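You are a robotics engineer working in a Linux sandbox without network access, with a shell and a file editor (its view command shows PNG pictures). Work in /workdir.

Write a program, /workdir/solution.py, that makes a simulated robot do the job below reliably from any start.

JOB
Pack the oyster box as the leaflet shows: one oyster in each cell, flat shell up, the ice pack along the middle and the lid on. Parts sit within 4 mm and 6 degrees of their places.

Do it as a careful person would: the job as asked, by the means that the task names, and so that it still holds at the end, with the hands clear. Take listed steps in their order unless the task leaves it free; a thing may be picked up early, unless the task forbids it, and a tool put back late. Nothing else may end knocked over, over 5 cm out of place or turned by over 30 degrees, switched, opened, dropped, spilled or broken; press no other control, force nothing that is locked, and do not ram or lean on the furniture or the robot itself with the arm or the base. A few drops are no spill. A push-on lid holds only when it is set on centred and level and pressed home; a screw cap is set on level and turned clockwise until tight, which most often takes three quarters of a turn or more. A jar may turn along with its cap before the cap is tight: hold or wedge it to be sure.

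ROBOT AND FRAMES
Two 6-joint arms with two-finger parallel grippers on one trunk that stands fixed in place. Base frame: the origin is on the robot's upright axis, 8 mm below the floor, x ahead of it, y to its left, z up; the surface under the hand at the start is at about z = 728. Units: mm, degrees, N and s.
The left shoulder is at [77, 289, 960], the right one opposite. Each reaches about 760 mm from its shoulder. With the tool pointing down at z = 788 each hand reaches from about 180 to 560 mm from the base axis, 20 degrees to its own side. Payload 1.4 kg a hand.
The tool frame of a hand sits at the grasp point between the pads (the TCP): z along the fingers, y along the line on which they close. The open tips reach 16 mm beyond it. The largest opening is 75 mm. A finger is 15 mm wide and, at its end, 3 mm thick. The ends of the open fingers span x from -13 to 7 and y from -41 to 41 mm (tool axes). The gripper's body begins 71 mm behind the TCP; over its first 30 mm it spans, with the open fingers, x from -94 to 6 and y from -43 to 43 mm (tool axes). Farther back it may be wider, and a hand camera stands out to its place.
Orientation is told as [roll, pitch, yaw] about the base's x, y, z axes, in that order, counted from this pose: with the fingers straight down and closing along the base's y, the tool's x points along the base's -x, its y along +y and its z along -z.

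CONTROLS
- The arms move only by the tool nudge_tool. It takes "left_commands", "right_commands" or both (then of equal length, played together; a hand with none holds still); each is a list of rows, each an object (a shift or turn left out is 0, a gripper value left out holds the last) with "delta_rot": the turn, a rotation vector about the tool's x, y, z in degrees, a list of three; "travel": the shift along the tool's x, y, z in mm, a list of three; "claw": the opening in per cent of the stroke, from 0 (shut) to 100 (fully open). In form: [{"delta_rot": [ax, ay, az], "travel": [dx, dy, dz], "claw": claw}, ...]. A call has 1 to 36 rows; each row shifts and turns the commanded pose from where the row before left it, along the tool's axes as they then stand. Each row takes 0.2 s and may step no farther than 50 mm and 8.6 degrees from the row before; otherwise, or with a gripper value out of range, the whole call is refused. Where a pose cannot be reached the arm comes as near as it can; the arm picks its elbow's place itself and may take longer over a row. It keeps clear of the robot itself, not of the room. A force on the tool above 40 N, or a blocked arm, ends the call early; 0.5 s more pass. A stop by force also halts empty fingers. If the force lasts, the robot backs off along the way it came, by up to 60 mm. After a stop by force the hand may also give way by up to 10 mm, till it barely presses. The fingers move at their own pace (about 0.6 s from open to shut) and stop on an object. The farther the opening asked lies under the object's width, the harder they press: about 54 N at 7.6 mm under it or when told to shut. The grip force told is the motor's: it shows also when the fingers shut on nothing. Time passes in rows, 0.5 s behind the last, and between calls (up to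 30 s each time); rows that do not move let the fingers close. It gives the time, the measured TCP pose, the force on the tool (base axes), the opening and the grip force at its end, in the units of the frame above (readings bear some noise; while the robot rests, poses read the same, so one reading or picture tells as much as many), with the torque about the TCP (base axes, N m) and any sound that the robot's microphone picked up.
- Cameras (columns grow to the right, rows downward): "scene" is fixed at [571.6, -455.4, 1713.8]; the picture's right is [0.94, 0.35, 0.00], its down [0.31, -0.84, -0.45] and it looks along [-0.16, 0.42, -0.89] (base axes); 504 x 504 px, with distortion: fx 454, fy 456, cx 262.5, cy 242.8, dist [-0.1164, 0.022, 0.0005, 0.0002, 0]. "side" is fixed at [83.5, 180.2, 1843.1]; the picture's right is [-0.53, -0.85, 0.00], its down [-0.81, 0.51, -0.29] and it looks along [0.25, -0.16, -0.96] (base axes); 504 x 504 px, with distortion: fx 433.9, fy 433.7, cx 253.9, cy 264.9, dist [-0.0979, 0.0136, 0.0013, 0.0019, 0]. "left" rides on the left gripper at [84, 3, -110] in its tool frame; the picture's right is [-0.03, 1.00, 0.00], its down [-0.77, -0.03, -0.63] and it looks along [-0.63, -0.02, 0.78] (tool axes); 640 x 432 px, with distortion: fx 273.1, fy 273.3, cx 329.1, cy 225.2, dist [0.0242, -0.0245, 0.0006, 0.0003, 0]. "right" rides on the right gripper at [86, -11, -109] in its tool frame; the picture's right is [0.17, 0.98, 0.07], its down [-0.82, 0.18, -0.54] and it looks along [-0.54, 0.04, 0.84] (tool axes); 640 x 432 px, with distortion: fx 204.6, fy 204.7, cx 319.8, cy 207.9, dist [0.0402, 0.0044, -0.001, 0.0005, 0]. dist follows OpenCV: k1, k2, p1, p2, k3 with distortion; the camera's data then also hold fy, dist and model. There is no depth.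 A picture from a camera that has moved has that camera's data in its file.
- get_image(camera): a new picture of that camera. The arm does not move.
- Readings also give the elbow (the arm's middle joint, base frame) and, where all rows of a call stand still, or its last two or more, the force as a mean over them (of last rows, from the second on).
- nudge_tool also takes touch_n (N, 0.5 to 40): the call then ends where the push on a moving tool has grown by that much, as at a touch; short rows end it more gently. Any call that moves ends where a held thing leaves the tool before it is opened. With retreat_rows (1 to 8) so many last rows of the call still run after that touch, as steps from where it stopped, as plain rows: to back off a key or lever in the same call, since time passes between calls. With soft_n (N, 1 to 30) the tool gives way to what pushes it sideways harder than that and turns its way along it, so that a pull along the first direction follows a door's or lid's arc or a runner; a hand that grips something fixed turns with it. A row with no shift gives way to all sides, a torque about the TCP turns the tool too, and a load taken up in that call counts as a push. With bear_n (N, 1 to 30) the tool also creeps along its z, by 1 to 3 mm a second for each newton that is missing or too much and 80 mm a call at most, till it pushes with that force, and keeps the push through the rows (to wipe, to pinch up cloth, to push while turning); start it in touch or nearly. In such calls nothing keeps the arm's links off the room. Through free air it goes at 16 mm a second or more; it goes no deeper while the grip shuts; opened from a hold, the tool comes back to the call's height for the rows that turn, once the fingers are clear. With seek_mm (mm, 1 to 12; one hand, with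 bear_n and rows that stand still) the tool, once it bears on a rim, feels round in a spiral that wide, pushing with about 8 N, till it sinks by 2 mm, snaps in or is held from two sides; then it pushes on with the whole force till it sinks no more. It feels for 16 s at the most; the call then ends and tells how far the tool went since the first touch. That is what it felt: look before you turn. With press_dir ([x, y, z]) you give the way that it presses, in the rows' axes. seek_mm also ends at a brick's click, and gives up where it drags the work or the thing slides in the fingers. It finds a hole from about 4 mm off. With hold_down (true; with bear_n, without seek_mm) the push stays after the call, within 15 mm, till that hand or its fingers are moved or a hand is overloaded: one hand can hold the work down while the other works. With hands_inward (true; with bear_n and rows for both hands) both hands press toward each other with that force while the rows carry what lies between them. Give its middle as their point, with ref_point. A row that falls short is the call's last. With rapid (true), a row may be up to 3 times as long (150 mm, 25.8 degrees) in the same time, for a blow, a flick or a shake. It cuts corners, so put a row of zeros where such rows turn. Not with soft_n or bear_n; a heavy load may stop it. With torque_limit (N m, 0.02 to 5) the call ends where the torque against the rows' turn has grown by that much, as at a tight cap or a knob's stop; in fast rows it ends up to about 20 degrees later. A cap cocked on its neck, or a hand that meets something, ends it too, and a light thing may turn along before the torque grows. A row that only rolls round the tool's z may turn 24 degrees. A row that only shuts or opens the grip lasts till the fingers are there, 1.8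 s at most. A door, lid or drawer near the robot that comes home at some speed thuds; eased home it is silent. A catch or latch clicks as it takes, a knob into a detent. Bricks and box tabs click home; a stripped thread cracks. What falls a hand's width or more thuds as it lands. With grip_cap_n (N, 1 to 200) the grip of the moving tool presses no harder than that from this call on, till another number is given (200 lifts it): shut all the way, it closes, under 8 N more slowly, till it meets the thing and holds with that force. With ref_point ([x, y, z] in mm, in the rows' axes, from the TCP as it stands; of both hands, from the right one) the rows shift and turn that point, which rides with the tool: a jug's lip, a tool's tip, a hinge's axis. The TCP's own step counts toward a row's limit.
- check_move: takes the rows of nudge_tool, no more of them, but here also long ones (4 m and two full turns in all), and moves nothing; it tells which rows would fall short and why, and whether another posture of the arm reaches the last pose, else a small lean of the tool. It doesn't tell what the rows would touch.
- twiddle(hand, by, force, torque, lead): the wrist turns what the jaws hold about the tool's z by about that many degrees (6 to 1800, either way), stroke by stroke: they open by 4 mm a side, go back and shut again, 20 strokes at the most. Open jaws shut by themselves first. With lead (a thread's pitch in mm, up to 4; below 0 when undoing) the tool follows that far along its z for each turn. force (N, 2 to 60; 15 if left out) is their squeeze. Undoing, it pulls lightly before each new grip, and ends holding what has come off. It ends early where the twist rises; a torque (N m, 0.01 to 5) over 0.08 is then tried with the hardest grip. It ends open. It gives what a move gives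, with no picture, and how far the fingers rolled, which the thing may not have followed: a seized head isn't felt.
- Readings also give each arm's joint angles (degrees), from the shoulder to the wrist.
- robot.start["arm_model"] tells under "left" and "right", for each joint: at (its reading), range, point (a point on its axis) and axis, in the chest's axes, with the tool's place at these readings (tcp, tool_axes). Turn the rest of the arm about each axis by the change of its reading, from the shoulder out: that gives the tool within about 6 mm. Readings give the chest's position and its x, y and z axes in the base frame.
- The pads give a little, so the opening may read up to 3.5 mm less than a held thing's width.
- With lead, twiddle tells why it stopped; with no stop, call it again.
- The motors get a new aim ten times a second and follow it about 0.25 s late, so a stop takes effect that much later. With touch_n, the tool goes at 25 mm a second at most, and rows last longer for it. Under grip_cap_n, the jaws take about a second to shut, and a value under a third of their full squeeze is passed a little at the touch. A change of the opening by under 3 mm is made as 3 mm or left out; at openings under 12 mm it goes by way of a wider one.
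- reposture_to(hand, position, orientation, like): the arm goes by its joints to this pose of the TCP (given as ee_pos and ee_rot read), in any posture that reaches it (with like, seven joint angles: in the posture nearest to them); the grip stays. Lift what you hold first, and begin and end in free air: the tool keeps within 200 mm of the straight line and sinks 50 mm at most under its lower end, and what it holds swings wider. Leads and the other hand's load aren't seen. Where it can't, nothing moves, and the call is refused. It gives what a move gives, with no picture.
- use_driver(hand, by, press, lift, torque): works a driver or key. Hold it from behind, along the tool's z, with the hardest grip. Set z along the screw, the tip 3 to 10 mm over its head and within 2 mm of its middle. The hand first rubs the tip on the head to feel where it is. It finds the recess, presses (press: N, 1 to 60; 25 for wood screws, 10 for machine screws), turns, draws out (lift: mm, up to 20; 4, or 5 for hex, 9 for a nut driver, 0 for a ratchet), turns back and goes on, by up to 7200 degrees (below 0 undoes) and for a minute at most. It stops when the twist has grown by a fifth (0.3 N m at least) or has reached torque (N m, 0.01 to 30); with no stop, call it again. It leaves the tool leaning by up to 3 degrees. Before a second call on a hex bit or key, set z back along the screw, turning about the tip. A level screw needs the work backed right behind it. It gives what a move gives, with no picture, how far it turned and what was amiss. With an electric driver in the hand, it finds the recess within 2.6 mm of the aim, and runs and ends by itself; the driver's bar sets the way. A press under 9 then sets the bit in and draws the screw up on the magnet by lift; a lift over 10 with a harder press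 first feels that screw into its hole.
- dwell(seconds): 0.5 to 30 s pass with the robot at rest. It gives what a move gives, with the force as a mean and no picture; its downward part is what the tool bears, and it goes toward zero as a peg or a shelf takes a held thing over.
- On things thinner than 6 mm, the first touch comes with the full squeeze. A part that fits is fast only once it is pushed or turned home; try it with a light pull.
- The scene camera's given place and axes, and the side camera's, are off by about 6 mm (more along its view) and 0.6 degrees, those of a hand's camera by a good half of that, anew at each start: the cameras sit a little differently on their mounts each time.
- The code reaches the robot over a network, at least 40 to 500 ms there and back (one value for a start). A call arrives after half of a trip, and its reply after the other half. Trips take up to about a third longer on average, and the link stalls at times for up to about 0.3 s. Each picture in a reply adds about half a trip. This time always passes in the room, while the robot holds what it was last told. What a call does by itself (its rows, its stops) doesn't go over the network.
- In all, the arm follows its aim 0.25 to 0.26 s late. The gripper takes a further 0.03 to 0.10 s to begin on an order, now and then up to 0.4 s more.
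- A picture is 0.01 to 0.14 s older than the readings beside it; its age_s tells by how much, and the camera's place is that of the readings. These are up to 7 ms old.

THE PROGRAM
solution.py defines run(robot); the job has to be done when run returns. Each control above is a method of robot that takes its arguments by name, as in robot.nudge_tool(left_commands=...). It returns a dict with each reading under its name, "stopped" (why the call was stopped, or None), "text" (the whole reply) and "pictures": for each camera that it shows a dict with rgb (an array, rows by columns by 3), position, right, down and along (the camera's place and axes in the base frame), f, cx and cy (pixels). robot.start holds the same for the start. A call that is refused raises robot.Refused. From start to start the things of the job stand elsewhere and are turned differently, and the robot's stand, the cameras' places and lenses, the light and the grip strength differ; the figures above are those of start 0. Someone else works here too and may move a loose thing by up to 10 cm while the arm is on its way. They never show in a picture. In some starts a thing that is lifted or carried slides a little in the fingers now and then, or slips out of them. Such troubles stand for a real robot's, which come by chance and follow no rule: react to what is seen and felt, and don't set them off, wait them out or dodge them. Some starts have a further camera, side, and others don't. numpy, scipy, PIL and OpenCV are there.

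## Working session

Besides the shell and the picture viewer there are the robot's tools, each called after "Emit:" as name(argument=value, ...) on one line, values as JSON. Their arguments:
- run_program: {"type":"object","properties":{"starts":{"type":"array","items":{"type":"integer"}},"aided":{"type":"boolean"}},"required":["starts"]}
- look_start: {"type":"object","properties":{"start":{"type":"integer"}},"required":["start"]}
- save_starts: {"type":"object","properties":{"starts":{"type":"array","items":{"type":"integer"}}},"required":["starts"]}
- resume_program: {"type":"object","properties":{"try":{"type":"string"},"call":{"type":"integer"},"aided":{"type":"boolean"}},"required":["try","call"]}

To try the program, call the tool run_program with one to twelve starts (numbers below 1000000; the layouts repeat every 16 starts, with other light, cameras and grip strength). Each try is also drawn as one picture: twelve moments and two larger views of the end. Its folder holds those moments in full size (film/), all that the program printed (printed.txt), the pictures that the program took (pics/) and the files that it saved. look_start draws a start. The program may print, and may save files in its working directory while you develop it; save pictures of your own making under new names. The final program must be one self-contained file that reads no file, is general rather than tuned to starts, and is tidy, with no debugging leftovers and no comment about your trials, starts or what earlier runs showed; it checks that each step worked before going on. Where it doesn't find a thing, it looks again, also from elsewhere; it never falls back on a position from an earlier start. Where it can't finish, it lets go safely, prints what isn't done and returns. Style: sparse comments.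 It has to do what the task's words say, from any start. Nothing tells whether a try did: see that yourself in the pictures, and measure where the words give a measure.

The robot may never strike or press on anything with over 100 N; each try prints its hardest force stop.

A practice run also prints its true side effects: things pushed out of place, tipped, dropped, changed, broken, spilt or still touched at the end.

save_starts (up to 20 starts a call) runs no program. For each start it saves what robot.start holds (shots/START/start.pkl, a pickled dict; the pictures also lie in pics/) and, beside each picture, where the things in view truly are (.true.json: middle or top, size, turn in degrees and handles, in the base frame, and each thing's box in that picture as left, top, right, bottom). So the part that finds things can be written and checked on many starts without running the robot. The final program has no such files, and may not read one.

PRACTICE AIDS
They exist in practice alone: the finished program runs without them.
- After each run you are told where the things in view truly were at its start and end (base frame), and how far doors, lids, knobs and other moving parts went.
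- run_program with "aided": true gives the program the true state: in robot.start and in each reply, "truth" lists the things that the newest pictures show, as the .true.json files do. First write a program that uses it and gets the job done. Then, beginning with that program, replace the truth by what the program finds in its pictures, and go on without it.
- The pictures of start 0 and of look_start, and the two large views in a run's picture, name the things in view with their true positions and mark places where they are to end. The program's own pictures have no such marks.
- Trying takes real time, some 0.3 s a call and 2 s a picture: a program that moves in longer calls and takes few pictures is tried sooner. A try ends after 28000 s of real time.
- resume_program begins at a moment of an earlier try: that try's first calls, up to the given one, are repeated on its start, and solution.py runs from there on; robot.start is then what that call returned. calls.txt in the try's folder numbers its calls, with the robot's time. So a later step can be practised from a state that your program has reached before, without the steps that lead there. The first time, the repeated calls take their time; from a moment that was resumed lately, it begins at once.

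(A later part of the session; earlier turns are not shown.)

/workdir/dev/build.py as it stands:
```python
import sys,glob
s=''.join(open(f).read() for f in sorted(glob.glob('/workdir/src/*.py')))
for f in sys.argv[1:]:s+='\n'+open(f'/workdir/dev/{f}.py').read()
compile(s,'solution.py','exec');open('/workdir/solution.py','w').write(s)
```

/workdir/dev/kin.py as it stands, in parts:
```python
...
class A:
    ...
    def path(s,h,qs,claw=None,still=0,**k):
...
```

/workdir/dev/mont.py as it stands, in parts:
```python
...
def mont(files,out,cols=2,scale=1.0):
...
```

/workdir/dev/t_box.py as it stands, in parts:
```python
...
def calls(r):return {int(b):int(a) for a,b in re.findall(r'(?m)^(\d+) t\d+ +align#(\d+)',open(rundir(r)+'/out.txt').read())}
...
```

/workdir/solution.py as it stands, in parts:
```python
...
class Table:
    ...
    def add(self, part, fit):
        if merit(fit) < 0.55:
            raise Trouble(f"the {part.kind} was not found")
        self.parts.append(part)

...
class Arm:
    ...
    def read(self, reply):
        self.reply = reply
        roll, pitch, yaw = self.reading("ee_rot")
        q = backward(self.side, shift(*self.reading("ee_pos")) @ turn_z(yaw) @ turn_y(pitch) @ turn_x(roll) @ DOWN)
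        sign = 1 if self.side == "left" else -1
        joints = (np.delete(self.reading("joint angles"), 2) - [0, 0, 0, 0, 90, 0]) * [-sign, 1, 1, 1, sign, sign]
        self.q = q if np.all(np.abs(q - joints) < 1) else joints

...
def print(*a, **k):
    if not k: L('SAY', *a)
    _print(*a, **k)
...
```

```bash
cd /workdir/dev; export OMP_NUM_THREADS=1 OPENBLAS_NUM_THREADS=1; python3 build.py; cd ..; wc solution.py; grep -nE "open\(|truth|pickle|import |start [0-9]|trial|debug" solution.py; python3 - <<'E'
import ast,re,collections
s=open('/workdir/solution.py').read();t=ast.parse(s)
words=collections.Counter(re.findall(r'[A-Za-z_]\w*',s))
names=set()
for n in ast.walk(t):
    if isinstance(n,(ast.FunctionDef,ast.ClassDef)):names.add(n.name)
    if isinstance(n,ast.Name) and isinstance(n.ctx,ast.Store):names.add(n.id)
    if isinstance(n,ast.Attribute) and isinstance(n.ctx,ast.Store):names.add(n.attr)
    if isinstance(n,ast.alias):names.add(n.asname or n.name)
print([n for n in names if words[n]<2])
for f in ast.walk(t):
    if isinstance(f,ast.FunctionDef):
        st={n.id for n in ast.walk(f) if isinstance(n,ast.Name) and isinstance(n.ctx,ast.Store)}|{a.arg for a in f.args.args}
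        ld={n.id for n in ast.walk(f) if isinstance(n,ast.Name) and isinstance(n.ctx,ast.Load)}
        if st-ld-{'_','self'}:print(f.name,st-ld-{'_','self'})
print(max(map(len,s.split('\n'))))
E
sed -n 1,240p src/01_base.py
```

```text
  2335  13674 115674 solution.py
5:import itertools
6:from collections import namedtuple
7:from contextlib import suppress
8:from copy import copy
9:from functools import lru_cache
11:import cv2
12:import numpy as np
13:from scipy.linalg import block_diag
14:from scipy.ndimage import gaussian_filter, gaussian_filter1d
15:from scipy.optimize import linear_sum_assignment
16:from scipy.sparse import csr_matrix
17:from scipy.spatial import ConvexHull
18:from scipy.spatial.transform import Rotation
[]
127
"""Packs the oyster box: long divider, short dividers, six oysters, ice pack, lid.

Poses are 4 x 4 matrices in the base frame; lengths are in mm and angles in degrees.
"""
import itertools
from collections import namedtuple
from contextlib import suppress
from copy import copy
from functools import lru_cache

import cv2
import numpy as np
from scipy.linalg import block_diag
from scipy.ndimage import gaussian_filter, gaussian_filter1d
from scipy.optimize import linear_sum_assignment
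from scipy.sparse import csr_matrix
from scipy.spatial import ConvexHull
from scipy.spatial.transform import Rotation

DEG = np.pi / 180
UP = np.array([0.0, 0.0, 1.0])


class Trouble(Exception):
    """A step did not work out; the things have to be looked at afresh."""


# ---------------------------------------------------------------- geometry

def shift(x=0.0, y=0.0, z=0.0):
    pose = np.eye(4)
    pose[:3, 3] = x, y, z
    return pose


def turn_x(angle):
    c, s = np.cos(angle * DEG), np.sin(angle * DEG)
    return np.array([[1, 0, 0, 0], [0, c, -s, 0], [0, s, c, 0], [0, 0, 0, 1]])


def turn_y(angle):
    c, s = np.cos(angle * DEG), np.sin(angle * DEG)
    return np.array([[c, 0, s, 0], [0, 1, 0, 0], [-s, 0, c, 0], [0, 0, 0, 1]])


def turn_z(angle):
    c, s = np.cos(angle * DEG), np.sin(angle * DEG)
    return np.array([[c, -s, 0, 0], [s, c, 0, 0], [0, 0, 1, 0], [0, 0, 0, 1]])


def raised(pose, height):
    return shift(z=height) @ pose


def inverse(pose):
    out = np.eye(4)
    out[:3, :3] = pose[:3, :3].T
    out[:3, 3] = -pose[:3, 3] @ pose[:3, :3]
    return out


def apply(pose, points):
    return np.asarray(points, float) @ pose[:3, :3].T + pose[:3, 3]


def from_twist(twist):
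    pose = shift(*twist[:3])
    pose[:3, :3] = cv2.Rodrigues(np.asarray(twist[3:], float) * DEG)[0]
    return pose


def to_twist(pose):
    return np.r_[pose[:3, 3], Rotation.from_matrix(pose[:3, :3]).as_rotvec() / DEG]


def difference(a, b):
    """Distance and angle between two poses."""
    cosine = (np.sum(a[:3, :3] * b[:3, :3]) - 1) / 2
    return np.linalg.norm(a[:3, 3] - b[:3, 3]), np.arccos(min(1, max(-1, cosine))) / DEG


def between(a, b, length, angle):
    """Poses on the straight way from a (left out) to b, in steps of at most this size."""
    twist = to_twist(inverse(a) @ b)
    count = int(max(np.linalg.norm(twist[:3]) / length, np.linalg.norm(twist[3:]) / angle)) + 1
    return [a @ from_twist(twist * (k + 1) / count) for k in range(count)]


def yaw_of(pose):
    return np.arctan2(pose[1, 0], pose[0, 0]) / DEG


def levelled(pose, height):
    return shift(*pose[:2, 3], height) @ turn_z(yaw_of(pose))


def unit(vectors):
    return vectors / np.maximum(np.linalg.norm(vectors, axis=-1, keepdims=True), 1e-9)


def cuboid(x, y, z):
    """Corners of a box; each side is given as a span or as a half length."""
    return np.array(list(itertools.product(*[(-s, s) if np.isscalar(s) else s for s in (x, y, z)])), float)


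def prism(outline, half_thickness):
    return np.array([(x, y, z) for x, z in outline for y in (-half_thickness, half_thickness)], float)


class Shape:
    """A solid made of convex pieces, with sample points along its edges."""

    def __init__(self, pieces, spacing=4.0):
        self.planes, self.starts, corners, samples = [], [], [], []
        for piece in pieces:
            hull = ConvexHull(piece)
            corners.append(hull.points[hull.vertices])
            self.starts.append(len(self.planes))
            self.planes.extend(np.unique(hull.equations.round(5), axis=0))
            for face, (simplex, neighbours) in enumerate(zip(hull.simplices, hull.neighbors)):
                for k, other in enumerate(neighbours):
                    n1, n2 = hull.equations[face, :3], hull.equations[other, :3]
                    if other < face or n1 @ n2 > 0.99999:
                        continue
                    a, b = hull.points[np.delete(simplex, k)]
                    count = max(1, round(np.linalg.norm(b - a) / spacing))
                    samples += [(a + (b - a) * (i + 0.5) / count, unit(b - a), n1, n2) for i in range(count)]
        self.planes, self.pieces, self.corners = np.array(self.planes), corners, np.vstack(corners)
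        points, tangents, n1, n2 = np.array(samples).transpose(1, 0, 2)
        cosine = np.sum(n1 * n2, 1)[:, None]
        real = np.ones(len(points), bool)
        if len(pieces) > 1:
            for a, b in ((n1, n2), (n2, n1)):
                real &= self.distance(points + 0.5 * unit(b - cosine * a) - 0.001 * a) > 0
        self.points, self.tangents, self.faces = points[real], tangents[real], (n1[real], n2[real])
        self.sharp = cosine[real, 0] < 0.6
        self.surface = np.vstack([self.corners, self.points])
        self.low, self.high = self.corners.min(0), self.corners.max(0)
        self.middle = (self.low + self.high) / 2
        self.radius = np.linalg.norm(self.corners - self.middle, axis=1).max()

    def distance(self, points):
        """Lower bound of the distance to the solid; negative inside."""
        height = points @ self.planes[:, :3].T + self.planes[:, 3]
        return np.maximum.reduceat(height, self.starts, axis=1).min(1)

    def hides(self, eye, points):
        rays = points - eye
        hidden = np.zeros(len(points), bool)
        near = np.linalg.norm(np.cross(unit(rays), self.middle - eye), axis=1) < self.radius
        if near.any():
            rate = rays[near] @ self.planes[:, :3].T + 1e-9
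            when = -(self.planes[:, :3] @ eye + self.planes[:, 3] + 0.05) / rate
            enter = np.maximum.reduceat(np.where(rate < 0, when, 0), self.starts, axis=1)
            leave = np.minimum.reduceat(np.where(rate > 0, when, 1), self.starts, axis=1)
            hidden[near] = (np.maximum(enter, 0) < np.minimum(leave, 1)).any(1)
        return hidden


# ---------------------------------------------------------------- arm kinematics

DOWN = np.diag([-1.0, 1.0, -1.0, 1.0])
SHOULDER = {"left": shift(60, 300, 960), "right": shift(60, -300, 960)}
UPPER_ARM, FOREARM, WRIST_DROP = 264.0, (245.0, 60.0), 74.0
FLANGE_TO_TOOL = shift(-44, 0, -166.3) @ DOWN
JOINT_LOW = np.array([-135, -75, 28, -85, -84, -114.0])
JOINT_HIGH = np.array([135, 112, 165, 85, 84, 114.0])
MOTOR_GAIN = np.array([80, 80, 80, 10, 10, 10]) * DEG
STROKE = 75.0


def link_poses(side, q):
    """Frames of the upper arm, forearm, wrist and tool."""
    upper = SHOULDER[side] @ turn_z(q[0]) @ shift(20) @ turn_y(q[1])
    fore = upper @ shift(z=UPPER_ARM) @ turn_y(q[2] - 90)
    wrist = fore @ shift(FOREARM[0], 0, FOREARM[1]) @ turn_y(q[3] - 90)
    return np.array([upper, fore, wrist, wrist @ shift(z=-WRIST_DROP) @ turn_x(q[4]) @ turn_z(q[5]) @ FLANGE_TO_TOOL])


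def forward(side, q):
    return link_poses(side, q)[-1]


def backward(side, poses):
    """Joint angles for one tool pose or an array of them; NaN where it is too far away."""
    flange = inverse(SHOULDER[side]) @ poses @ inverse(FLANGE_TO_TOOL)
    x, y, z = np.moveaxis(flange[..., :3, :], (-2, -1), (0, 1))
    heading = np.arctan2(y[3], x[3])
    x, y = np.cos(heading) * x + np.sin(heading) * y, np.cos(heading) * y - np.sin(heading) * x
    pitch = np.arctan2(x[2], z[2])
    out, up = x[3] + WRIST_DROP * np.sin(pitch) - 20, z[3] + WRIST_DROP * np.cos(pitch)
    fore = np.hypot(*FOREARM)
    cosine = (out ** 2 + up ** 2 - UPPER_ARM ** 2 - fore ** 2) / (2 * UPPER_ARM * fore)
    bend = np.arccos(np.where(np.abs(cosine) <= 1, cosine, np.nan))
    shoulder = np.arctan2(out, up) - np.arctan2(fore * np.sin(bend), UPPER_ARM + fore * cosine)
    elbow = bend + np.arctan2(FOREARM[1], FOREARM[0])
    return np.stack([heading, shoulder, elbow, pitch + np.pi - shoulder - elbow,
                     -np.arcsin(np.clip(y[2], -1, 1)), np.arctan2(y[0], y[1])], -1) / DEG


def joint_room(q):
    """Degrees to the nearest joint limit; negative where the arm cannot go."""
    return np.nan_to_num(np.minimum(q - JOINT_LOW, JOINT_HIGH - q).min(-1), nan=-99)


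def gravity_torque(q):
    shoulder, fore, pitch = np.moveaxis(np.cumsum(q[..., 1:4], -1) - (0, 14, 180), -1, 0) * DEG
    roll = q[..., 4] * DEG
    wrist = (0.9 + 0.6 * np.cos(roll)) * np.sin(pitch) - 0.1 * np.cos(pitch)
    elbow = wrist - 4.9 * np.sin(fore)
    none = np.zeros_like(roll)
    return np.stack([none, elbow - 8.4 * np.sin(shoulder), elbow, wrist, 0.6 * np.sin(roll) * np.cos(pitch), none], -1)


# Rows: joint zero errors, give per N m, error at the shoulder, error at the tool.
ERROR_MEAN = np.array([[0] * 6, [0.31, 0.04, 0.04, 0.58, 0.65, 0.55], [0, 0, 0, 0, -0.8, 0], [0] * 6])
ERROR_SPREAD = np.array([[2.2, 0.7, 0.7, 3, 1.5, 3], [0.08, 0.03, 0.04, 0.15, 0.2, 0.15],
                         [15, 8, 8, 0.5, 0.6, 3], [4, 3, 4, 0.4, 0.4, 0.4]])
MID_POSTURE = backward("left", shift(400, 300, 800) @ DOWN)
ELBOW_PLAY = 0.15


def faded(side, error, q):
    """The error at the shoulder, in the base frame. Only part of it shows where the elbow is nearly straight."""
    heading, shoulder, bend = np.moveaxis(q[..., :3] - (0, 0, 14), -1, 0) * DEG
    x, y, z = error[:3, 3] @ error[:3, :3]
    outward = np.sin(shoulder + bend / 2) * (x * np.cos(heading) + y * np.sin(heading)) + np.cos(shoulder + bend / 2) * z
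    limit = 2 * UPPER_ARM * (np.cos((bend - np.copysign(ELBOW_PLAY, outward)) / 2) - np.cos(bend / 2))
    share = (np.abs(limit) / np.maximum(np.abs(limit), np.abs(outward)))[..., None, None]
    change = SHOULDER[side] @ error @ inverse(SHOULDER[side]) - np.eye(4)
    return np.eye(4) + share * change + share * (share - 1) / 2 * (change @ change)


def true_links(side, errors, q, lag=0.0):
    """Where the links really are when the motors read q and trail their aim by lag."""
    q = q + errors[0] - errors[1] * (gravity_torque(q) + MOTOR_GAIN * lag)
    *links, tool = faded(side, from_twist(errors[2]), q) @ link_poses(side, q)
    return links + [tool @ from_twist(errors[3])]
```

Emit:
run_program(starts=[89,90,91,92,93,94,95,96,97,98])

```text
start 89: the program ran to its end; ended at 1382 s after 487 calls; force stops 0; side effects: none; picture: runs/042_start89/film.png
truly, at the start (base frame, mm): oyster box middle [326.0, 128.0, 745.0], turned -178.0 degrees; long divider middle [408.0, 474.0, 739.0], turned -68.0 degrees; short divider middle [440.0, 487.0, 739.0], turned 112.0 degrees; short divider middle [472.0, 500.0, 739.0], turned 112.0 degrees; cupped oyster middle [358.0, -93.0, 734.0], turned 72.0 degrees; cupped oyster middle [355.0, -183.0, 734.0], turned 14.0 degrees; cupped oyster middle [361.0, -269.0, 734.0], turned -97.0 degrees; cupped oyster middle [218.0, -121.0, 734.0], turned -101.0 degrees; cupped oyster middle [197.0, -209.0, 734.0], turned 110.0 degrees; cupped oyster middle [210.0, -290.0, 734.0], turned 77.0 degrees; ice pack middle [470.0, -206.0, 721.0], turned -93.0 degrees; box lid middle [252.0, 387.0, 727.0], turned -84.0 degrees; ice pan middle [279.0, -191.0, 721.0], turned -90.0 degrees; leaflet middle [617.0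, 122.0, 836.0], turned -89.0 degrees; divider block middle [440.0, 487.0, 722.0], turned -68.0 degrees
truly, at the end (base frame, mm): oyster box middle [323.0, 135.0, 745.0], turned -177.0 degrees; long divider middle [323.0, 135.0, 736.0], turned -177.0 degrees; short divider middle [284.0, 133.0, 736.0], turned -87.0 degrees; short divider middle [362.0, 137.0, 736.0], turned -87.0 degrees; cupped oyster middle [406.0, 91.0, 730.0], turned 5.0 degrees; cupped oyster middle [240.0, 180.0, 730.0], turned 4.0 degrees; cupped oyster middle [246.0, 79.0, 730.0], turned 2.0 degrees; cupped oyster middle [326.0, 86.0, 730.0], turned 3.0 degrees; ice pack middle [321.0, 134.0, 764.0], turned -177.0 degrees; box lid middle [323.0, 135.0, 785.0], turned -177.0 degrees; divider block middle [440.0, 487.0, 722.0], turned -68.0 degrees; yellow gift tin middle [299.0, -729.0, 723.0], turned -56.0 degrees; ice pan middle [279.0, -191.0, 721.0], turned -90.0 degrees
Trying again: the oyster is not where it was.
The box is packed and closed.

start 90: the program ran to its end; ended at 1164 s after 472 calls; force stops 0; side effects: none; picture: runs/042_start90/film.png
truly, at the start (base frame, mm): oyster box middle [491.0, 54.0, 754.0], turned -15.0 degrees; long divider middle [625.0, 291.0, 748.0], turned -102.0 degrees; short divider middle [658.0, 284.0, 748.0], turned 78.0 degrees; short divider middle [691.0, 278.0, 748.0], turned 78.0 degrees; cupped oyster middle [416.0, -187.0, 744.0], turned 61.0 degrees; cupped oyster middle [407.0, -262.0, 744.0], turned 115.0 degrees; cupped oyster middle [355.0, -337.0, 744.0], turned 20.0 degrees; cupped oyster middle [307.0, -143.0, 744.0], turned -141.0 degrees; cupped oyster middle [309.0, -219.0, 744.0], turned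 -132.0 degrees; cupped oyster middle [273.0, -315.0, 744.0], turned -88.0 degrees; ice pack middle [567.0, -232.0, 731.0], turned -120.0 degrees; box lid middle [476.0, 427.0, 736.0], turned -110.0 degrees; ice pan middle [348.0, -236.0, 731.0], turned -108.0 degrees
truly, at the end (base frame, mm): oyster box middle [457.0, 52.0, 754.0], turned -16.0 degrees; long divider middle [457.0, 52.0, 746.0], turned 164.0 degrees; short divider middle [421.0, 63.0, 746.0], turned 74.0 degrees; short divider middle [494.0, 41.0, 746.0], turned -106.0 degrees; cupped oyster middle [519.0, -15.0, 739.0], turned 163.0 degrees; cupped oyster middle [369.0, 26.0, 739.0], turned 165.0 degrees; cupped oyster middle [443.0, 5.0, 739.0], turned 164.0 degrees; cupped oyster middle [396.0, 120.0, 739.0], turned 163.0 degrees; cupped oyster middle [469.0, 99.0, 739.0], turned 167.0 degrees; cupped oyster middle [545.0, 75.0, 739.0], turned 164.0 degrees; ice pack middle [457.0, 51.0, 773.0], turned 164.0 degrees; box lid middle [458.0, 53.0, 793.0], turned 164.0 degrees; ice pan middle [348.0, -236.0, 731.0], turned -108.0 degrees; yellow gift tin middle [319.0, -815.0, 749.0], turned -58.0 degrees
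The box is packed and closed.

start 91: the program ran to its end; ended at 1675 s after 590 calls; force stops 0; side effects: none; picture: runs/042_start91/film.png
truly, at the start (base frame, mm): oyster box middle [489.0, 73.0, 764.0], turned -83.0 degrees; long divider middle [700.0, 356.0, 757.0], turned -102.0 degrees; short divider middle [736.0, 349.0, 757.0], turned 78.0 degrees; short divider middle [772.0, 341.0, 757.0], turned 78.0 degrees; cupped oyster middle [511.0, -173.0, 752.0], turned -99.0 degrees; cupped oyster middle [498.0, -276.0, 752.0], turned 0.0 degrees; cupped oyster middle [469.0, -352.0, 752.0], turned -146.0 degrees; cupped oyster middle [408.0, -156.0, 752.0], turned -70.0 degrees; cupped oyster middle [398.0, -246.0, 752.0], turned 7.0 degrees; cupped oyster middle [364.0, -328.0, 752.0], turned 85.0 degrees; ice pack middle [646.0, -218.0, 738.0], turned -108.0 degrees; box lid middle [555.0, 378.0, 744.0], turned -106.0 degrees; ice pan middle [436.0, -261.0, 738.0], turned -105.0 degrees; yellow gift tin middle [337.0, -804.0, 740.0], turned -39.0 degrees
truly, at the end (base frame, mm): oyster box middle [448.0, 76.0, 764.0], turned -98.0 degrees; long divider middle [448.0, 76.0, 754.0], turned 83.0 degrees; short divider middle [453.0, 117.0, 754.0], turned -8.0 degrees; short divider middle [443.0, 34.0, 754.0], turned -8.0 degrees; cupped oyster middle [500.0, 70.0, 747.0], turned -98.0 degrees; cupped oyster middle [487.0, -14.0, 747.0], turned -97.0 degrees; cupped oyster middle [395.0, 82.0, 747.0], turned -97.0 degrees; cupped oyster middle [510.0, 153.0, 747.0], turned -97.0 degrees; cupped oyster middle [383.0, 0.0, 747.0], turned -96.0 degrees; cupped oyster middle [405.0, 167.0, 747.0], turned -98.0 degrees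; ice pack middle [447.0, 77.0, 783.0], turned -98.0 degrees; box lid middle [447.0, 76.0, 806.0], turned 82.0 degrees; ice pan middle [436.0, -261.0, 738.0], turned -105.0 degrees; yellow gift tin middle [337.0, -804.0, 740.0], turned -39.0 degrees
The box is packed and closed.

start 92: the program ran to its end; ended at 1363 s after 516 calls; force stops 0; side effects: none; picture: runs/042_start92/film.png
truly, at the start (base frame, mm): oyster box middle [350.0, 246.0, 762.0], turned -88.0 degrees; long divider middle [460.0, 588.0, 756.0], turned -107.0 degrees; short divider middle [501.0, 582.0, 756.0], turned 67.0 degrees; short divider middle [533.0, 569.0, 756.0], turned 67.0 degrees; cupped oyster middle [432.0, -9.0, 752.0], turned 88.0 degrees; cupped oyster middle [470.0, -76.0, 752.0], turned 141.0 degrees; cupped oyster middle [471.0, -174.0, 752.0], turned -100.0 degrees; cupped oyster middle [341.0, -42.0, 752.0], turned -119.0 degrees; cupped oyster middle [348.0, -135.0, 752.0], turned 66.0 degrees; cupped oyster middle [356.0, -211.0, 752.0], turned -156.0 degrees; ice pack middle [621.0, -183.0, 738.0], turned 88.0 degrees; box lid middle [235.0, 552.0, 743.0], turned -87.0 degrees; ice pan middle [402.0, -105.0, 738.0], turned -83.0 degrees; leaflet middle [669.0, 216.0, 853.0], turned -76.0 degrees; divider block middle [501.0, 582.0, 739.0], turned -113.0 degrees; yellow gift tin middle [491.0, -710.0, 740.0], turned 67.0 degrees
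truly, at the end (base frame, mm): oyster box middle [355.0, 240.0, 762.0], turned -88.0 degrees; long divider middle [355.0, 240.0, 753.0], turned 92.0 degrees; short divider middle [354.0, 279.0, 753.0], turned 2.0 degrees; short divider middle [357.0, 201.0, 753.0], turned 2.0 degrees; cupped oyster middle [401.0, 321.0, 746.0], turned 93.0 degrees; cupped oyster middle [304.0, 239.0, 746.0], turned 92.0 degrees; cupped oyster middle [309.0, 159.0, 746.0], turned 93.0 degrees; cupped oyster middle [408.0, 163.0, 746.0], turned 91.0 degrees; cupped oyster middle [402.0, 241.0, 746.0], turned 93.0 degrees; cupped oyster middle [302.0, 317.0, 746.0], turned 93.0 degrees; ice pack middle [357.0, 238.0, 780.0], turned 92.0 degrees; box lid middle [355.0, 240.0, 801.0], turned 92.0 degrees; divider block middle [498.0, 580.0, 739.0], turned -113.0 degrees; yellow gift tin middle [491.0, -710.0, 740.0], turned 67.0 degrees; ice pan middle [402.0, -105.0, 738.0], turned -83.0 degrees
The box is packed and closed.

start 93: the program ran to its end; ended at 1272 s after 458 calls; force stops 0; side effects: none; picture: runs/042_start93/film.png
truly, at the start (base frame, mm): oyster box middle [306.0, 250.0, 754.0], turned 8.0 degrees; long divider middle [317.0, 570.0, 740.0], turned -80.0 degrees; short divider middle [371.0, 572.0, 748.0], turned 103.0 degrees; short divider middle [405.0, 580.0, 748.0], turned 103.0 degrees; cupped oyster middle [399.0, -18.0, 743.0], turned -68.0 degrees; cupped oyster middle [440.0, -67.0, 743.0], turned 129.0 degrees; cupped oyster middle [471.0, -123.0, 743.0], turned -57.0 degrees; cupped oyster middle [309.0, -21.0, 743.0], turned -107.0 degrees; cupped oyster middle [342.0, -105.0, 743.0], turned 27.0 degrees; cupped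 oyster middle [350.0, -201.0, 743.0], turned 99.0 degrees; ice pack middle [565.0, -28.0, 730.0], turned 95.0 degrees; box lid middle [171.0, 579.0, 735.0], turned -81.0 degrees; ice pan middle [385.0, -90.0, 730.0], turned -68.0 degrees; divider block middle [371.0, 572.0, 731.0], turned -77.0 degrees; leaflet middle [668.0, 237.0, 845.0], turned -72.0 degrees
truly, at the end (base frame, mm): oyster box middle [320.0, 245.0, 754.0], turned 10.0 degrees; long divider middle [320.0, 245.0, 745.0], turned -170.0 degrees; short divider middle [281.0, 238.0, 745.0], turned -80.0 degrees; cupped oyster middle [389.0, 306.0, 738.0], turned 9.0 degrees; cupped oyster middle [328.0, 198.0, 738.0], turned 10.0 degrees; cupped oyster middle [250.0, 183.0, 738.0], turned 9.0 degrees; cupped oyster middle [311.0, 294.0, 738.0], turned 10.0 degrees; cupped oyster middle [405.0, 212.0, 738.0], turned 10.0 degrees; cupped oyster middle [232.0, 281.0, 738.0], turned 8.0 degrees; ice pack middle [319.0, 242.0, 772.0], turned -170.0 degrees; box lid middle [319.0, 246.0, 793.0], turned -170.0 degrees; divider block middle [370.0, 572.0, 731.0], turned -77.0 degrees; yellow gift tin middle [571.0, -703.0, 732.0], turned 33.0 degrees
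The box is packed and closed.

start 94: the program ran to its end; ended at 1264 s after 486 calls; force stops 0; side effects: none; picture: runs/042_start94/film.png
truly, at the start (base frame, mm): oyster box middle [450.0, 105.0, 758.0], turned -139.0 degrees; long divider middle [599.0, 390.0, 751.0], turned -103.0 degrees; short divider middle [635.0, 381.0, 751.0], turned 77.0 degrees; short divider middle [671.0, 373.0, 751.0], turned 77.0 degrees; cupped oyster middle [392.0, -157.0, 746.0], turned 75.0 degrees; cupped oyster middle [377.0, -224.0, 746.0], turned 123.0 degrees; cupped oyster middle [357.0, -314.0, 746.0], turned 86.0 degrees; cupped oyster middle [299.0, -109.0, 746.0], turned 39.0 degrees; cupped oyster middle [280.0, -188.0, 746.0], turned 33.0 degrees; cupped oyster middle [258.0, -267.0, 746.0], turned 27.0 degrees; ice pack middle [575.0, -222.0, 732.0], turned 168.0 degrees; box lid middle [451.0, 437.0, 738.0], turned -99.0 degrees; ice pan middle [322.0, -206.0, 732.0], turned -108.0 degrees
truly, at the end (base frame, mm): oyster box middle [443.0, 112.0, 758.0], turned -139.0 degrees; long divider middle [443.0, 112.0, 748.0], turned 41.0 degrees; short divider middle [411.0, 84.0, 748.0], turned 131.0 degrees; short divider middle [475.0, 140.0, 748.0], turned -49.0 degrees; cupped oyster middle [476.0, 74.0, 741.0], turned 41.0 degrees; cupped oyster middle [343.0, 97.0, 741.0], turned 41.0 degrees; cupped oyster middle [413.0, 16.0, 741.0], turned 40.0 degrees; cupped oyster middle [408.0, 152.0, 741.0], turned 41.0 degrees; cupped oyster middle [473.0, 208.0, 741.0], turned 41.0 degrees; cupped oyster middle [541.0, 129.0, 741.0], turned 42.0 degrees; ice pack middle [440.0, 111.0, 778.0], turned -139.0 degrees; box lid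 middle [443.0, 113.0, 800.0], turned -139.0 degrees; ice pan middle [322.0, -206.0, 732.0], turned -108.0 degrees; yellow gift tin middle [218.0, -757.0, 733.0], turned -15.0 degrees; divider block middle [633.0, 380.0, 733.0], turned -104.0 degrees
The box is packed and closed.

start 95: the program ran to its end; ended at 1417 s after 484 calls; force stops 0; side effects: none; picture: runs/042_start95/film.png
truly, at the start (base frame, mm): oyster box middle [329.0, 238.0, 746.0], turned -168.0 degrees; long divider middle [387.0, 578.0, 740.0], turned -102.0 degrees; short divider middle [425.0, 559.0, 740.0], turned 83.0 degrees; short divider middle [458.0, 555.0, 740.0], turned 83.0 degrees; cupped oyster middle [371.0, 43.0, 736.0], turned -156.0 degrees; cupped oyster middle [394.0, -47.0, 736.0], turned 27.0 degrees; cupped oyster middle [413.0, -163.0, 736.0], turned -143.0 degrees; cupped oyster middle [287.0, 10.0, 736.0], turned -42.0 degrees; cupped oyster middle [291.0, -82.0, 736.0], turned 6.0 degrees; cupped oyster middle [320.0, -149.0, 736.0], turned -72.0 degrees; ice pack middle [631.0, -110.0, 722.0], turned 2.0 degrees; box lid middle [208.0, 511.0, 728.0], turned -72.0 degrees; ice pan middle [350.0, -62.0, 722.0], turned -78.0 degrees; leaflet middle [605.0, 198.0, 838.0], turned -77.0 degrees; divider block middle [425.0, 559.0, 723.0], turned -97.0 degrees
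truly, at the end (base frame, mm): oyster box middle [321.0, 241.0, 746.0], turned -164.0 degrees; short divider middle [358.0, 251.0, 737.0], turned -74.0 degrees; cupped oyster middle [307.0, 289.0, 731.0], turned 15.0 degrees; cupped oyster middle [383.0, 311.0, 731.0], turned 17.0 degrees; cupped oyster middle [259.0, 173.0, 731.0], turned 13.0 degrees; cupped oyster middle [233.0, 268.0, 731.0], turned 14.0 degrees; ice pack middle [319.0, 241.0, 764.0], turned 16.0 degrees; box lid middle [321.0, 241.0, 785.0], turned -165.0 degrees; divider block middle [423.0, 558.0, 723.0], turned -97.0 degrees; yellow gift tin middle [546.0, -631.0, 725.0], turned -6.0 degrees
Trying again: the left arm was stopped: stopped in row 16 (left hand): the held thing left the tool; the commanded pose is now the measured one.
Trying again: the oyster is not where it was.
The box is packed and closed.

start 96: the program ran to its end; ended at 1247 s after 433 calls; force stops 0; side effects: none; picture: runs/042_start96/film.png
truly, at the start (base frame, mm): oyster box middle [394.0, 88.0, 763.0], turned 166.0 degrees; long divider middle [554.0, 348.0, 757.0], turned -101.0 degrees; short divider middle [590.0, 341.0, 757.0], turned 79.0 degrees; short divider middle [625.0, 334.0, 757.0], turned 79.0 degrees; cupped oyster middle [371.0, -134.0, 752.0], turned 101.0 degrees; cupped oyster middle [352.0, -214.0, 752.0], turned 51.0 degrees; cupped oyster middle [311.0, -285.0, 752.0], turned 19.0 degrees; cupped oyster middle [283.0, -98.0, 752.0], turned 19.0 degrees; cupped oyster middle [249.0, -181.0, 752.0], turned 19.0 degrees; cupped oyster middle [227.0, -263.0, 752.0], turned -131.0 degrees; ice pack middle [560.0, -279.0, 737.0], turned 97.0 degrees; box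 lid middle [406.0, 375.0, 743.0], turned -104.0 degrees; ice pan middle [302.0, -196.0, 738.0], turned -110.0 degrees; divider block middle [590.0, 341.0, 739.0], turned -101.0 degrees; leaflet middle [721.0, 23.0, 853.0], turned -97.0 degrees
truly, at the end (base frame, mm): oyster box middle [392.0, 97.0, 763.0], turned 167.0 degrees; long divider middle [392.0, 97.0, 754.0], turned 167.0 degrees; short divider middle [433.0, 88.0, 754.0], turned -103.0 degrees; short divider middle [352.0, 106.0, 754.0], turned 77.0 degrees; cupped oyster middle [461.0, 27.0, 747.0], turned 166.0 degrees; cupped oyster middle [380.0, 45.0, 747.0], turned 165.0 degrees; cupped oyster middle [297.0, 65.0, 747.0], turned 168.0 degrees; cupped oyster middle [402.0, 147.0, 747.0], turned 166.0 degrees; cupped oyster middle [485.0, 127.0, 747.0], turned 166.0 degrees; cupped oyster middle [324.0, 168.0, 747.0], turned 167.0 degrees; ice pack middle [390.0, 97.0, 783.0], turned 167.0 degrees; box lid middle [392.0, 97.0, 805.0], turned 167.0 degrees; ice pan middle [302.0, -196.0, 738.0], turned -110.0 degrees; divider block middle [590.0, 340.0, 739.0], turned -102.0 degrees; yellow gift tin middle [187.0, -786.0, 739.0], turned -13.0 degrees
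The box is packed and closed.

start 97: the program ran to its end; ended at 1797 s after 690 calls; force stops 0; side effects: none; picture: runs/042_start97/film.png
truly, at the start (base frame, mm): oyster box middle [472.0, 80.0, 755.0], turned -178.0 degrees; long divider middle [629.0, 352.0, 748.0], turned -104.0 degrees; short divider middle [666.0, 343.0, 748.0], turned 76.0 degrees; short divider middle [702.0, 333.0, 748.0], turned 76.0 degrees; cupped oyster middle [429.0, -122.0, 743.0], turned -162.0 degrees; cupped oyster middle [411.0, -224.0, 743.0], turned -82.0 degrees; cupped oyster middle [389.0, -297.0, 743.0], turned -66.0 degrees; cupped oyster middle [330.0, -128.0, 743.0], turned -102.0 degrees; cupped oyster middle [307.0, -205.0, 743.0], turned 81.0 degrees; cupped oyster middle [277.0, -294.0, 743.0], turned -83.0 degrees; ice pack middle [571.0, -294.0, 728.0], turned -74.0 degrees; box lid middle [467.0, 395.0, 734.0], turned -103.0 degrees; ice pan middle [364.0, -206.0, 728.0], turned -102.0 degrees
truly, at the end (base frame, mm): oyster box middle [468.0, 136.0, 755.0], turned 173.0 degrees; long divider middle [469.0, 135.0, 745.0], turned 173.0 degrees; short divider middle [426.0, 141.0, 745.0], turned -97.0 degrees; short divider middle [490.0, 130.0, 769.0], turned -112.0 degrees; cupped oyster middle [462.0, 81.0, 738.0], turned -7.0 degrees; cupped oyster middle [531.0, 65.0, 738.0], turned -11.0 degrees; cupped oyster middle [388.0, 198.0, 738.0], turned -6.0 degrees; cupped oyster middle [562.0, 178.0, 738.0], turned -7.0 degrees; cupped oyster middle [476.0, 192.0, 738.0], turned -6.0 degrees; cupped oyster middle [377.0, 90.0, 738.0], turned -6.0 degrees; ice pack middle [571.0, -294.0, 728.0], turned -74.0 degrees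; box lid middle [406.0, 419.0, 734.0], turned -103.0 degrees; ice pan middle [364.0, -205.0, 728.0], turned -102.0 degrees; yellow gift tin middle [301.0, -831.0, 729.0], turned -71.0 degrees
Trying again: the oyster is not where it was.
Trying again: the left hand came down on something.
Trying again: the oyster caught on something.
Trying again: the oyster caught on something.
Trying again: no hand can look at the box.
Trying again: the oyster caught on something.
Trying again: the oyster caught on something.
Trying again: the oyster caught on something.
Trying again: the oyster caught on something.
Giving up: the oyster caught on something. Not packed: oyster, ice pack, lid.

start 98: the program ran to its end; ended at 1505 s after 582 calls; force stops 0; side effects: none; picture: runs/042_start98/film.png
truly, at the start (base frame, mm): oyster box middle [419.0, 125.0, 761.0], turned -91.0 degrees; long divider middle [624.0, 442.0, 747.0], turned -92.0 degrees; short divider middle [672.0, 441.0, 755.0], turned 88.0 degrees; short divider middle [708.0, 439.0, 755.0], turned 88.0 degrees; cupped oyster middle [481.0, -124.0, 751.0], turned -123.0 degrees; cupped oyster middle [460.0, -200.0, 751.0], turned -147.0 degrees; cupped oyster middle [439.0, -289.0, 751.0], turned 120.0 degrees; cupped oyster middle [378.0, -96.0, 751.0], turned -180.0 degrees; cupped oyster middle [361.0, -176.0, 751.0], turned 105.0 degrees; cupped oyster middle [326.0, -280.0, 751.0], turned -160.0 degrees; ice pack middle [702.0, -209.0, 736.0], turned -121.0 degrees; box lid middle [464.0, 415.0, 742.0], turned -81.0 degrees; ice pan middle [393.0, -201.0, 737.0], turned -103.0 degrees
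truly, at the end (base frame, mm): oyster box middle [410.0, 130.0, 761.0], turned -91.0 degrees; long divider middle [410.0, 130.0, 752.0], turned -91.0 degrees; short divider middle [409.0, 90.0, 752.0], turned -1.0 degrees; short divider middle [411.0, 170.0, 752.0], turned 179.0 degrees; cupped oyster middle [457.0, 47.0, 746.0], turned -92.0 degrees; cupped oyster middle [359.0, 131.0, 746.0], turned -91.0 degrees; cupped oyster middle [462.0, 211.0, 746.0], turned -91.0 degrees; cupped oyster middle [460.0, 129.0, 746.0], turned -92.0 degrees; cupped oyster middle [360.0, 212.0, 746.0], turned -90.0 degrees; cupped oyster middle [358.0, 50.0, 746.0], turned -90.0 degrees; ice pack middle [410.0, 127.0, 780.0], turned -91.0 degrees; box lid middle [410.0, 130.0, 802.0], turned 89.0 degrees; ice pan middle [393.0, -201.0, 737.0], turned -103.0 degrees; yellow gift tin middle [302.0, -829.0, 738.0], turned -65.0 degrees; divider block middle [669.0, 437.0, 738.0], turned -93.0 degrees
Trying again: the lid is not where it was.
The box is packed and closed.
```

```bash
cd /workdir; ls runs/042_start97 runs/042_start97/pics | head -20; ls runs/042_start97/pics | wc -l; cat dev/res2.py | head -40; cat runs/042_start97/printed.txt | cut -c1-200
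```

```text
runs/042_start97:
calls.txt
film
film.png
pics
printed.txt
solution.py

runs/042_start97/pics:
000_left.json
000_left.png
000_right.json
000_right.png
000_scene.json
000_scene.png
000_side.json
000_side.png
006_left.json
006_left.png
008_left.json
380
from res import *
def gauge(r,j):
    A,B=[],[];seen=[]
    for m,tt in stream(r,'truth'):
        if m<78:seen+=tt
    for p in j.table.parts:
        ts=[t for t in seen if KIND.get(t['name'],t['name'])==p.kind and p.kind in('lid','ice pack','oyster')]
        if ts:
            t=min(ts,key=lambda t:np.hypot(*(p.pose[:2,3]-t['centre'][:2])));A.append(p.pose[:3,3]);B.append([*t['centre'][:2],t['foot_top_z'][0]])
    A,B=np.array(A),np.array(B);a,b=A-A.mean(0),B-B.mean(0);yaw=np.arctan2((a[:,0]*b[:,1]-a[:,1]*b[:,0]).sum(),(a[:,:2]*b[:,:2]).sum())/DEG
    return shift(*B.mean(0))@turn_z(yaw)@shift(*-A.mean(0))
if __name__=='__main__':
    r='020_start44';j=ck(r);G=gauge(r,j);print(to_twist(G))
    for a in j.arms:print(to_twist(inverse(SHOULDER[a.side])@G@shoulder_error(a.side,a.errors)@SHOULDER[a.side]))
    V=pics(r,j);S=V[:35];t=j.table;ice=t.the('ice pack')
    X=[v for v in V if v.n>=530 and v.arm.side=='right' and v.contains(v.project(ice.middle[None]))[0] and v.q[0]<40][:34]
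    V=S+X;P0=[v.pose for v in V];loose=[v.arm.side=='right' and v.q[2]<75 for v in V]
    for v,l in zip(V,loose):
        if l:tw=copy(ice);f=align(tw,[v],[],level(12,12,2,8,.01),300);v.pose=ice.pose@inverse(tw.pose)@v.pose
    M=matched_rays(V)
    for w in (12,8,4,3,2,1,1,1):
        A,b=feature_equations(V,M,w);A2,b2=edge_equations(V,[ice],[],1.5);A+=A2[:-7,:-7];b+=b2[:-7]
        now=np.concatenate([to_twist(inverse(p)@v.pose) for p,v in zip(P0,V)]);sp=np.concatenate([np.repeat([20,6] if l else[.5,.1],3) for l in loose])
        d=np.linalg.solve(A+np.diag(sp**-2.),b-now/sp**2).reshape(-1,6)
        for v,t in zip(V,d):v.pose=v.pose@from_twist(t)
    for k,(v,p) in sorted(enumerate(zip(V,P0)),key=lambda e:-e[1][0].q[2]):
        if v.arm.side=='left' or v.q[2]>100:continue
        a=v.arm;h=v.pose@inverse(a.mount);h0=p@inverse(a.mount);E=inverse(from_twist(a.errors[3]))
        print(((M[0]==k)|(M[1]==k)).sum(),v.q.round(),'tcp',(h-h0)[:3,3].round(),to_twist(h@inverse(h0))[3:].round(1),'e',(backward(a.side,G@h@E)-v.q).round(1),'vs read',(G@h-forward(a.side,v.q))[:3,3].round())
Trying again: the oyster is not where it was.
Trying again: the left hand came down on something.
Trying again: the oyster caught on something.
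Trying again: the oyster caught on something.
Trying again: no hand can look at the box.
Trying again: the oyster caught on something.
Trying again: the oyster caught on something.
Trying again: the oyster caught on something.
Trying again: the oyster caught on something.
Giving up: the oyster caught on something. Not packed: oyster, ice pack, lid.
```

View /workdir/runs/042_start97/film.png

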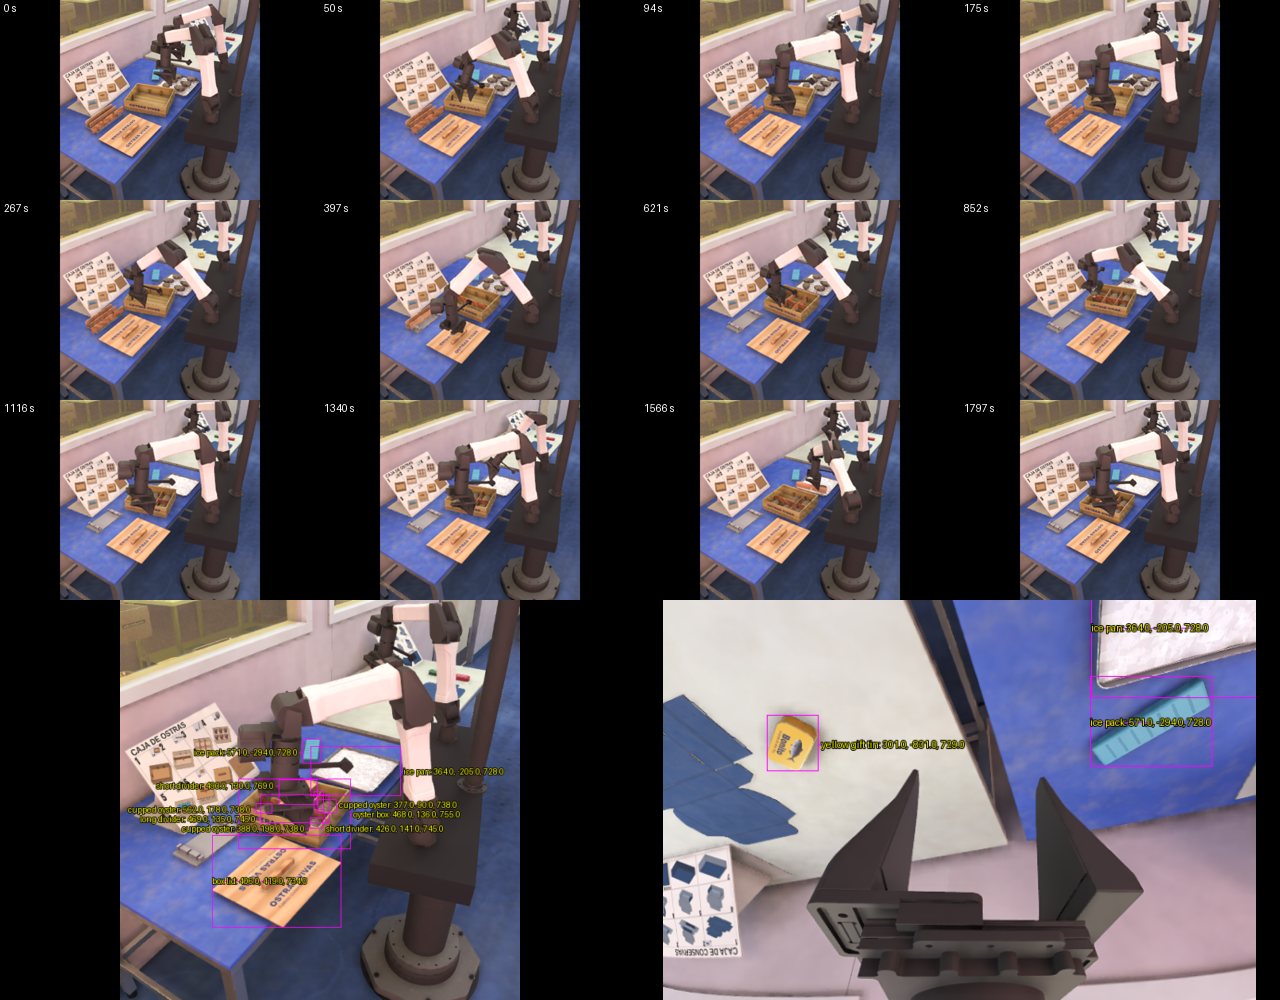

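```bash
cd /workdir; awk '$2>1290' runs/042_start97/calls.txt | awk '{printf "%s:%s:%s ", $1,$2,substr($4,1,3)}' | fold -w 200; echo; ls runs/042_start97/pics/*.png | xargs -n1 basename | tr '\n' ' ' | sed 's/.png//g' | fold -w 200; cat dev/mont.py
```

```text
513:1293.8:nud 514:1293.9:get 515:1298.2:nud 516:1298.3:get 517:1300.8:nud 518:1302.4:nud 519:1304.6:nud 520:1306.2:nud 521:1307.7:nud 522:1309.3:nud 523:1310.9:nud 524:1312.5:nud 525:1314.1:nud 526:1
314.9:nud 527:1319.2:nud 528:1323.4:nud 529:1323.5:get 530:1333.2:nud 531:1333.9:nud 532:1339.8:nud 533:1339.8:get 534:1350.9:nud 535:1358.2:nud 536:1358.2:get 537:1367.2:nud 538:1367.3:get 539:1401.5
:nud 540:1401.5:get 541:1405.2:nud 542:1405.3:get 543:1407.3:nud 544:1409.5:nud 545:1411.0:nud 546:1412.6:nud 547:1414.2:nud 548:1415.8:nud 549:1417.3:nud 550:1418.9:nud 551:1419.9:nud 552:1422.9:nud 
553:1423.9:nud 554:1426.3:nud 555:1429.0:nud 556:1430.0:nud 557:1430.1:get 558:1441.7:nud 559:1441.7:get 560:1445.8:nud 561:1445.9:get 562:1448.7:nud 563:1450.9:nud 564:1452.4:nud 565:1454.0:nud 566:1
455.6:nud 567:1457.3:nud 568:1459.2:nud 569:1460.8:nud 570:1466.4:nud 571:1470.0:nud 572:1475.2:nud 573:1475.3:get 574:1478.6:nud 575:1480.2:nud 576:1480.3:get 577:1483.4:nud 578:1485.0:nud 579:1486.6
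:nud 580:1488.8:nud 581:1491.2:nud 582:1493.4:nud 583:1502.2:nud 584:1502.3:get 585:1506.4:nud 586:1506.5:get 587:1518.4:nud 588:1520.2:nud 589:1522.0:nud 590:1522.0:get 591:1525.2:nud 592:1526.8:nud 
593:1526.9:get 594:1530.0:nud 595:1531.6:nud 596:1533.2:nud 597:1535.4:nud 598:1537.9:nud 599:1540.1:nud 600:1550.3:nud 601:1550.4:get 602:1554.0:nud 603:1554.1:get 604:1566.0:nud 605:1566.8:nud 606:1
568.6:nud 607:1568.6:get 608:1571.9:nud 609:1573.5:nud 610:1573.6:get 611:1576.7:nud 612:1578.9:nud 613:1581.3:nud 614:1583.5:nud 615:1592.7:nud 616:1593.5:nud 617:1593.6:get 618:1597.5:nud 619:1597.6
:get 620:1609.9:nud 621:1610.9:nud 622:1612.8:nud 623:1612.9:get 624:1616.2:nud 625:1617.8:nud 626:1617.9:get 627:1621.0:nud 628:1622.5:nud 629:1624.7:nud 630:1627.1:nud 631:1629.3:nud 632:1638.6:nud 
633:1639.4:nud 634:1639.5:get 635:1645.2:nud 636:1645.2:get 637:1654.9:nud 638:1656.7:nud 639:1656.8:get 640:1660.1:nud 641:1661.8:nud 642:1661.9:get 643:1665.0:nud 644:1666.6:nud 645:1669.0:nud 646:1
671.5:nud 647:1673.5:nud 648:1682.7:nud 649:1683.6:nud 650:1683.6:get 651:1687.4:nud 652:1687.5:get 653:1699.8:nud 654:1701.5:nud 655:1703.4:nud 656:1703.4:get 657:1706.6:nud 658:1708.4:nud 659:1708.5
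:get 660:1711.5:nud 661:1713.3:nud 662:1715.0:nud 663:1717.4:nud 664:1720.0:nud 665:1721.9:nud 666:1730.7:nud 667:1730.7:get 668:1740.0:nud 669:1742.6:nud 670:1742.7:get 671:1753.1:nud 672:1754.9:nud 
673:1754.9:get 674:1758.1:nud 675:1759.7:nud 676:1759.7:get 677:1762.8:nud 678:1765.2:nud 679:1767.8:nud 680:1769.7:nud 681:1775.0:nud 682:1775.1:get 683:1778.3:nud 684:1781.9:nud 685:1784.1:nud 686:1
785.1:nud 687:1787.5:nud 688:1789.3:nud 689:1790.1:nud 690:1796.5:nud 
000_left 000_right 000_scene 000_side 006_left 008_left 011_left 013_left 016_left 018_left 021_left 023_left 026_left 028_left 031_left 034_left 039_right 041_right 044_right 046_right 049_right 051_
right 054_right 056_right 059_right 061_right 064_right 067_right 071_left 073_left 076_left 078_left 082_right 085_right 087_right 089_right 091_right 094_right 097_right 099_right 102_right 106_left
 108_left 118_left 121_left 123_left 133_left 135_left 136_right 142_left 143_right 147_left 148_right 153_left 154_right 162_left 164_left 173_left 175_left 177_left 188_left 190_left 192_left 199_le
ft 201_left 202_right 208_left 209_right 212_left 213_right 217_left 218_right 226_left 228_left 236_left 238_left 239_right 244_left 245_right 250_left 251_right 255_left 256_right 264_left 266_left 
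274_left 276_left 279_left 287_left 290_right 292_right 299_right 302_right 307_right 313_right 316_right 318_right 329_right 332_right 337_right 342_right 344_right 346_right 352_right 355_right 361_
right 365_right 371_right 376_left 378_left 385_left 388_left 393_left 398_left 402_right 404_right 410_right 413_right 416_right 421_right 426_left 428_left 438_left 441_left 446_left 451_left 457_le
ft 462_left 467_left 469_left 471_left 477_left 480_left 486_left 490_left 494_left 497_left 501_left 506_left 510_right 512_right 515_left 519_right 521_right 524_right 526_right 533_right 536_right 
540_right 544_right 550_right 561_right 565_left 567_left 580_left 585_right 588_left 590_left 592_left 594_left 610_left 612_left 614_left 626_left 629_left 638_right 640_right 644_left 647_left 655_
right 657_right 662_left 665_left 672_right 674_right 678_left 681_left 689_right 691_right 695_left 698_left 706_right 708_right 712_left 715_left 723_right 727_right 730_left 733_left 739_left import sys,cv2,numpy as np
def mont(files,out,cols=2,scale=1.0):
    ims=[cv2.imread(f) if isinstance(f,str) else f for f in files]
    ims=[cv2.resize(i,None,fx=scale,fy=scale,interpolation=cv2.INTER_CUBIC if scale>1 else cv2.INTER_AREA) for i in ims]
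    h=max(i.shape[0] for i in ims);w=max(i.shape[1] for i in ims)
    rows=(len(ims)+cols-1)//cols
    M=np.zeros((rows*h,cols*w,3),np.uint8)
    for k,i in enumerate(ims):
        M[k//cols*h:k//cols*h+i.shape[0],k%cols*w:k%cols*w+i.shape[1]]=i
    cv2.imwrite(out,M)
if __name__=='__main__':
    mont(sys.argv[4:],sys.argv[1],int(sys.argv[2]),float(sys.argv[3]))
```

```bash
cd /workdir; cat > dev/pv.py <<'E'
import sys,glob,cv2,os
sys.path.insert(0,'/workdir/dev')
from mont import mont
r,a,b,cols,sc=sys.argv[1],int(sys.argv[2]),int(sys.argv[3]),int(sys.argv[4]),float(sys.argv[5])
G=[int(l.split()[0]) for l in open(f'/workdir/runs/{r}/calls.txt') if 'get_image' in l]
F=sorted(f for f in glob.glob(f'/workdir/runs/{r}/pics/*.png') if '/000_' not in f)
I=[]
for g,f in zip(G,F):
    if a<=g<=b:
        i=cv2.imread(f);cv2.putText(i,f'{g} {os.path.basename(f)[:-4]}',(5,28),0,1,(0,255,255),2);I.append(i)
print(len(G),len(F),len(I));mont(I,'/workdir/v/a.png',cols,sc)
E
python3 dev/pv.py 042_start97 485 580 4 0.62
```

```text
186 186 18
```

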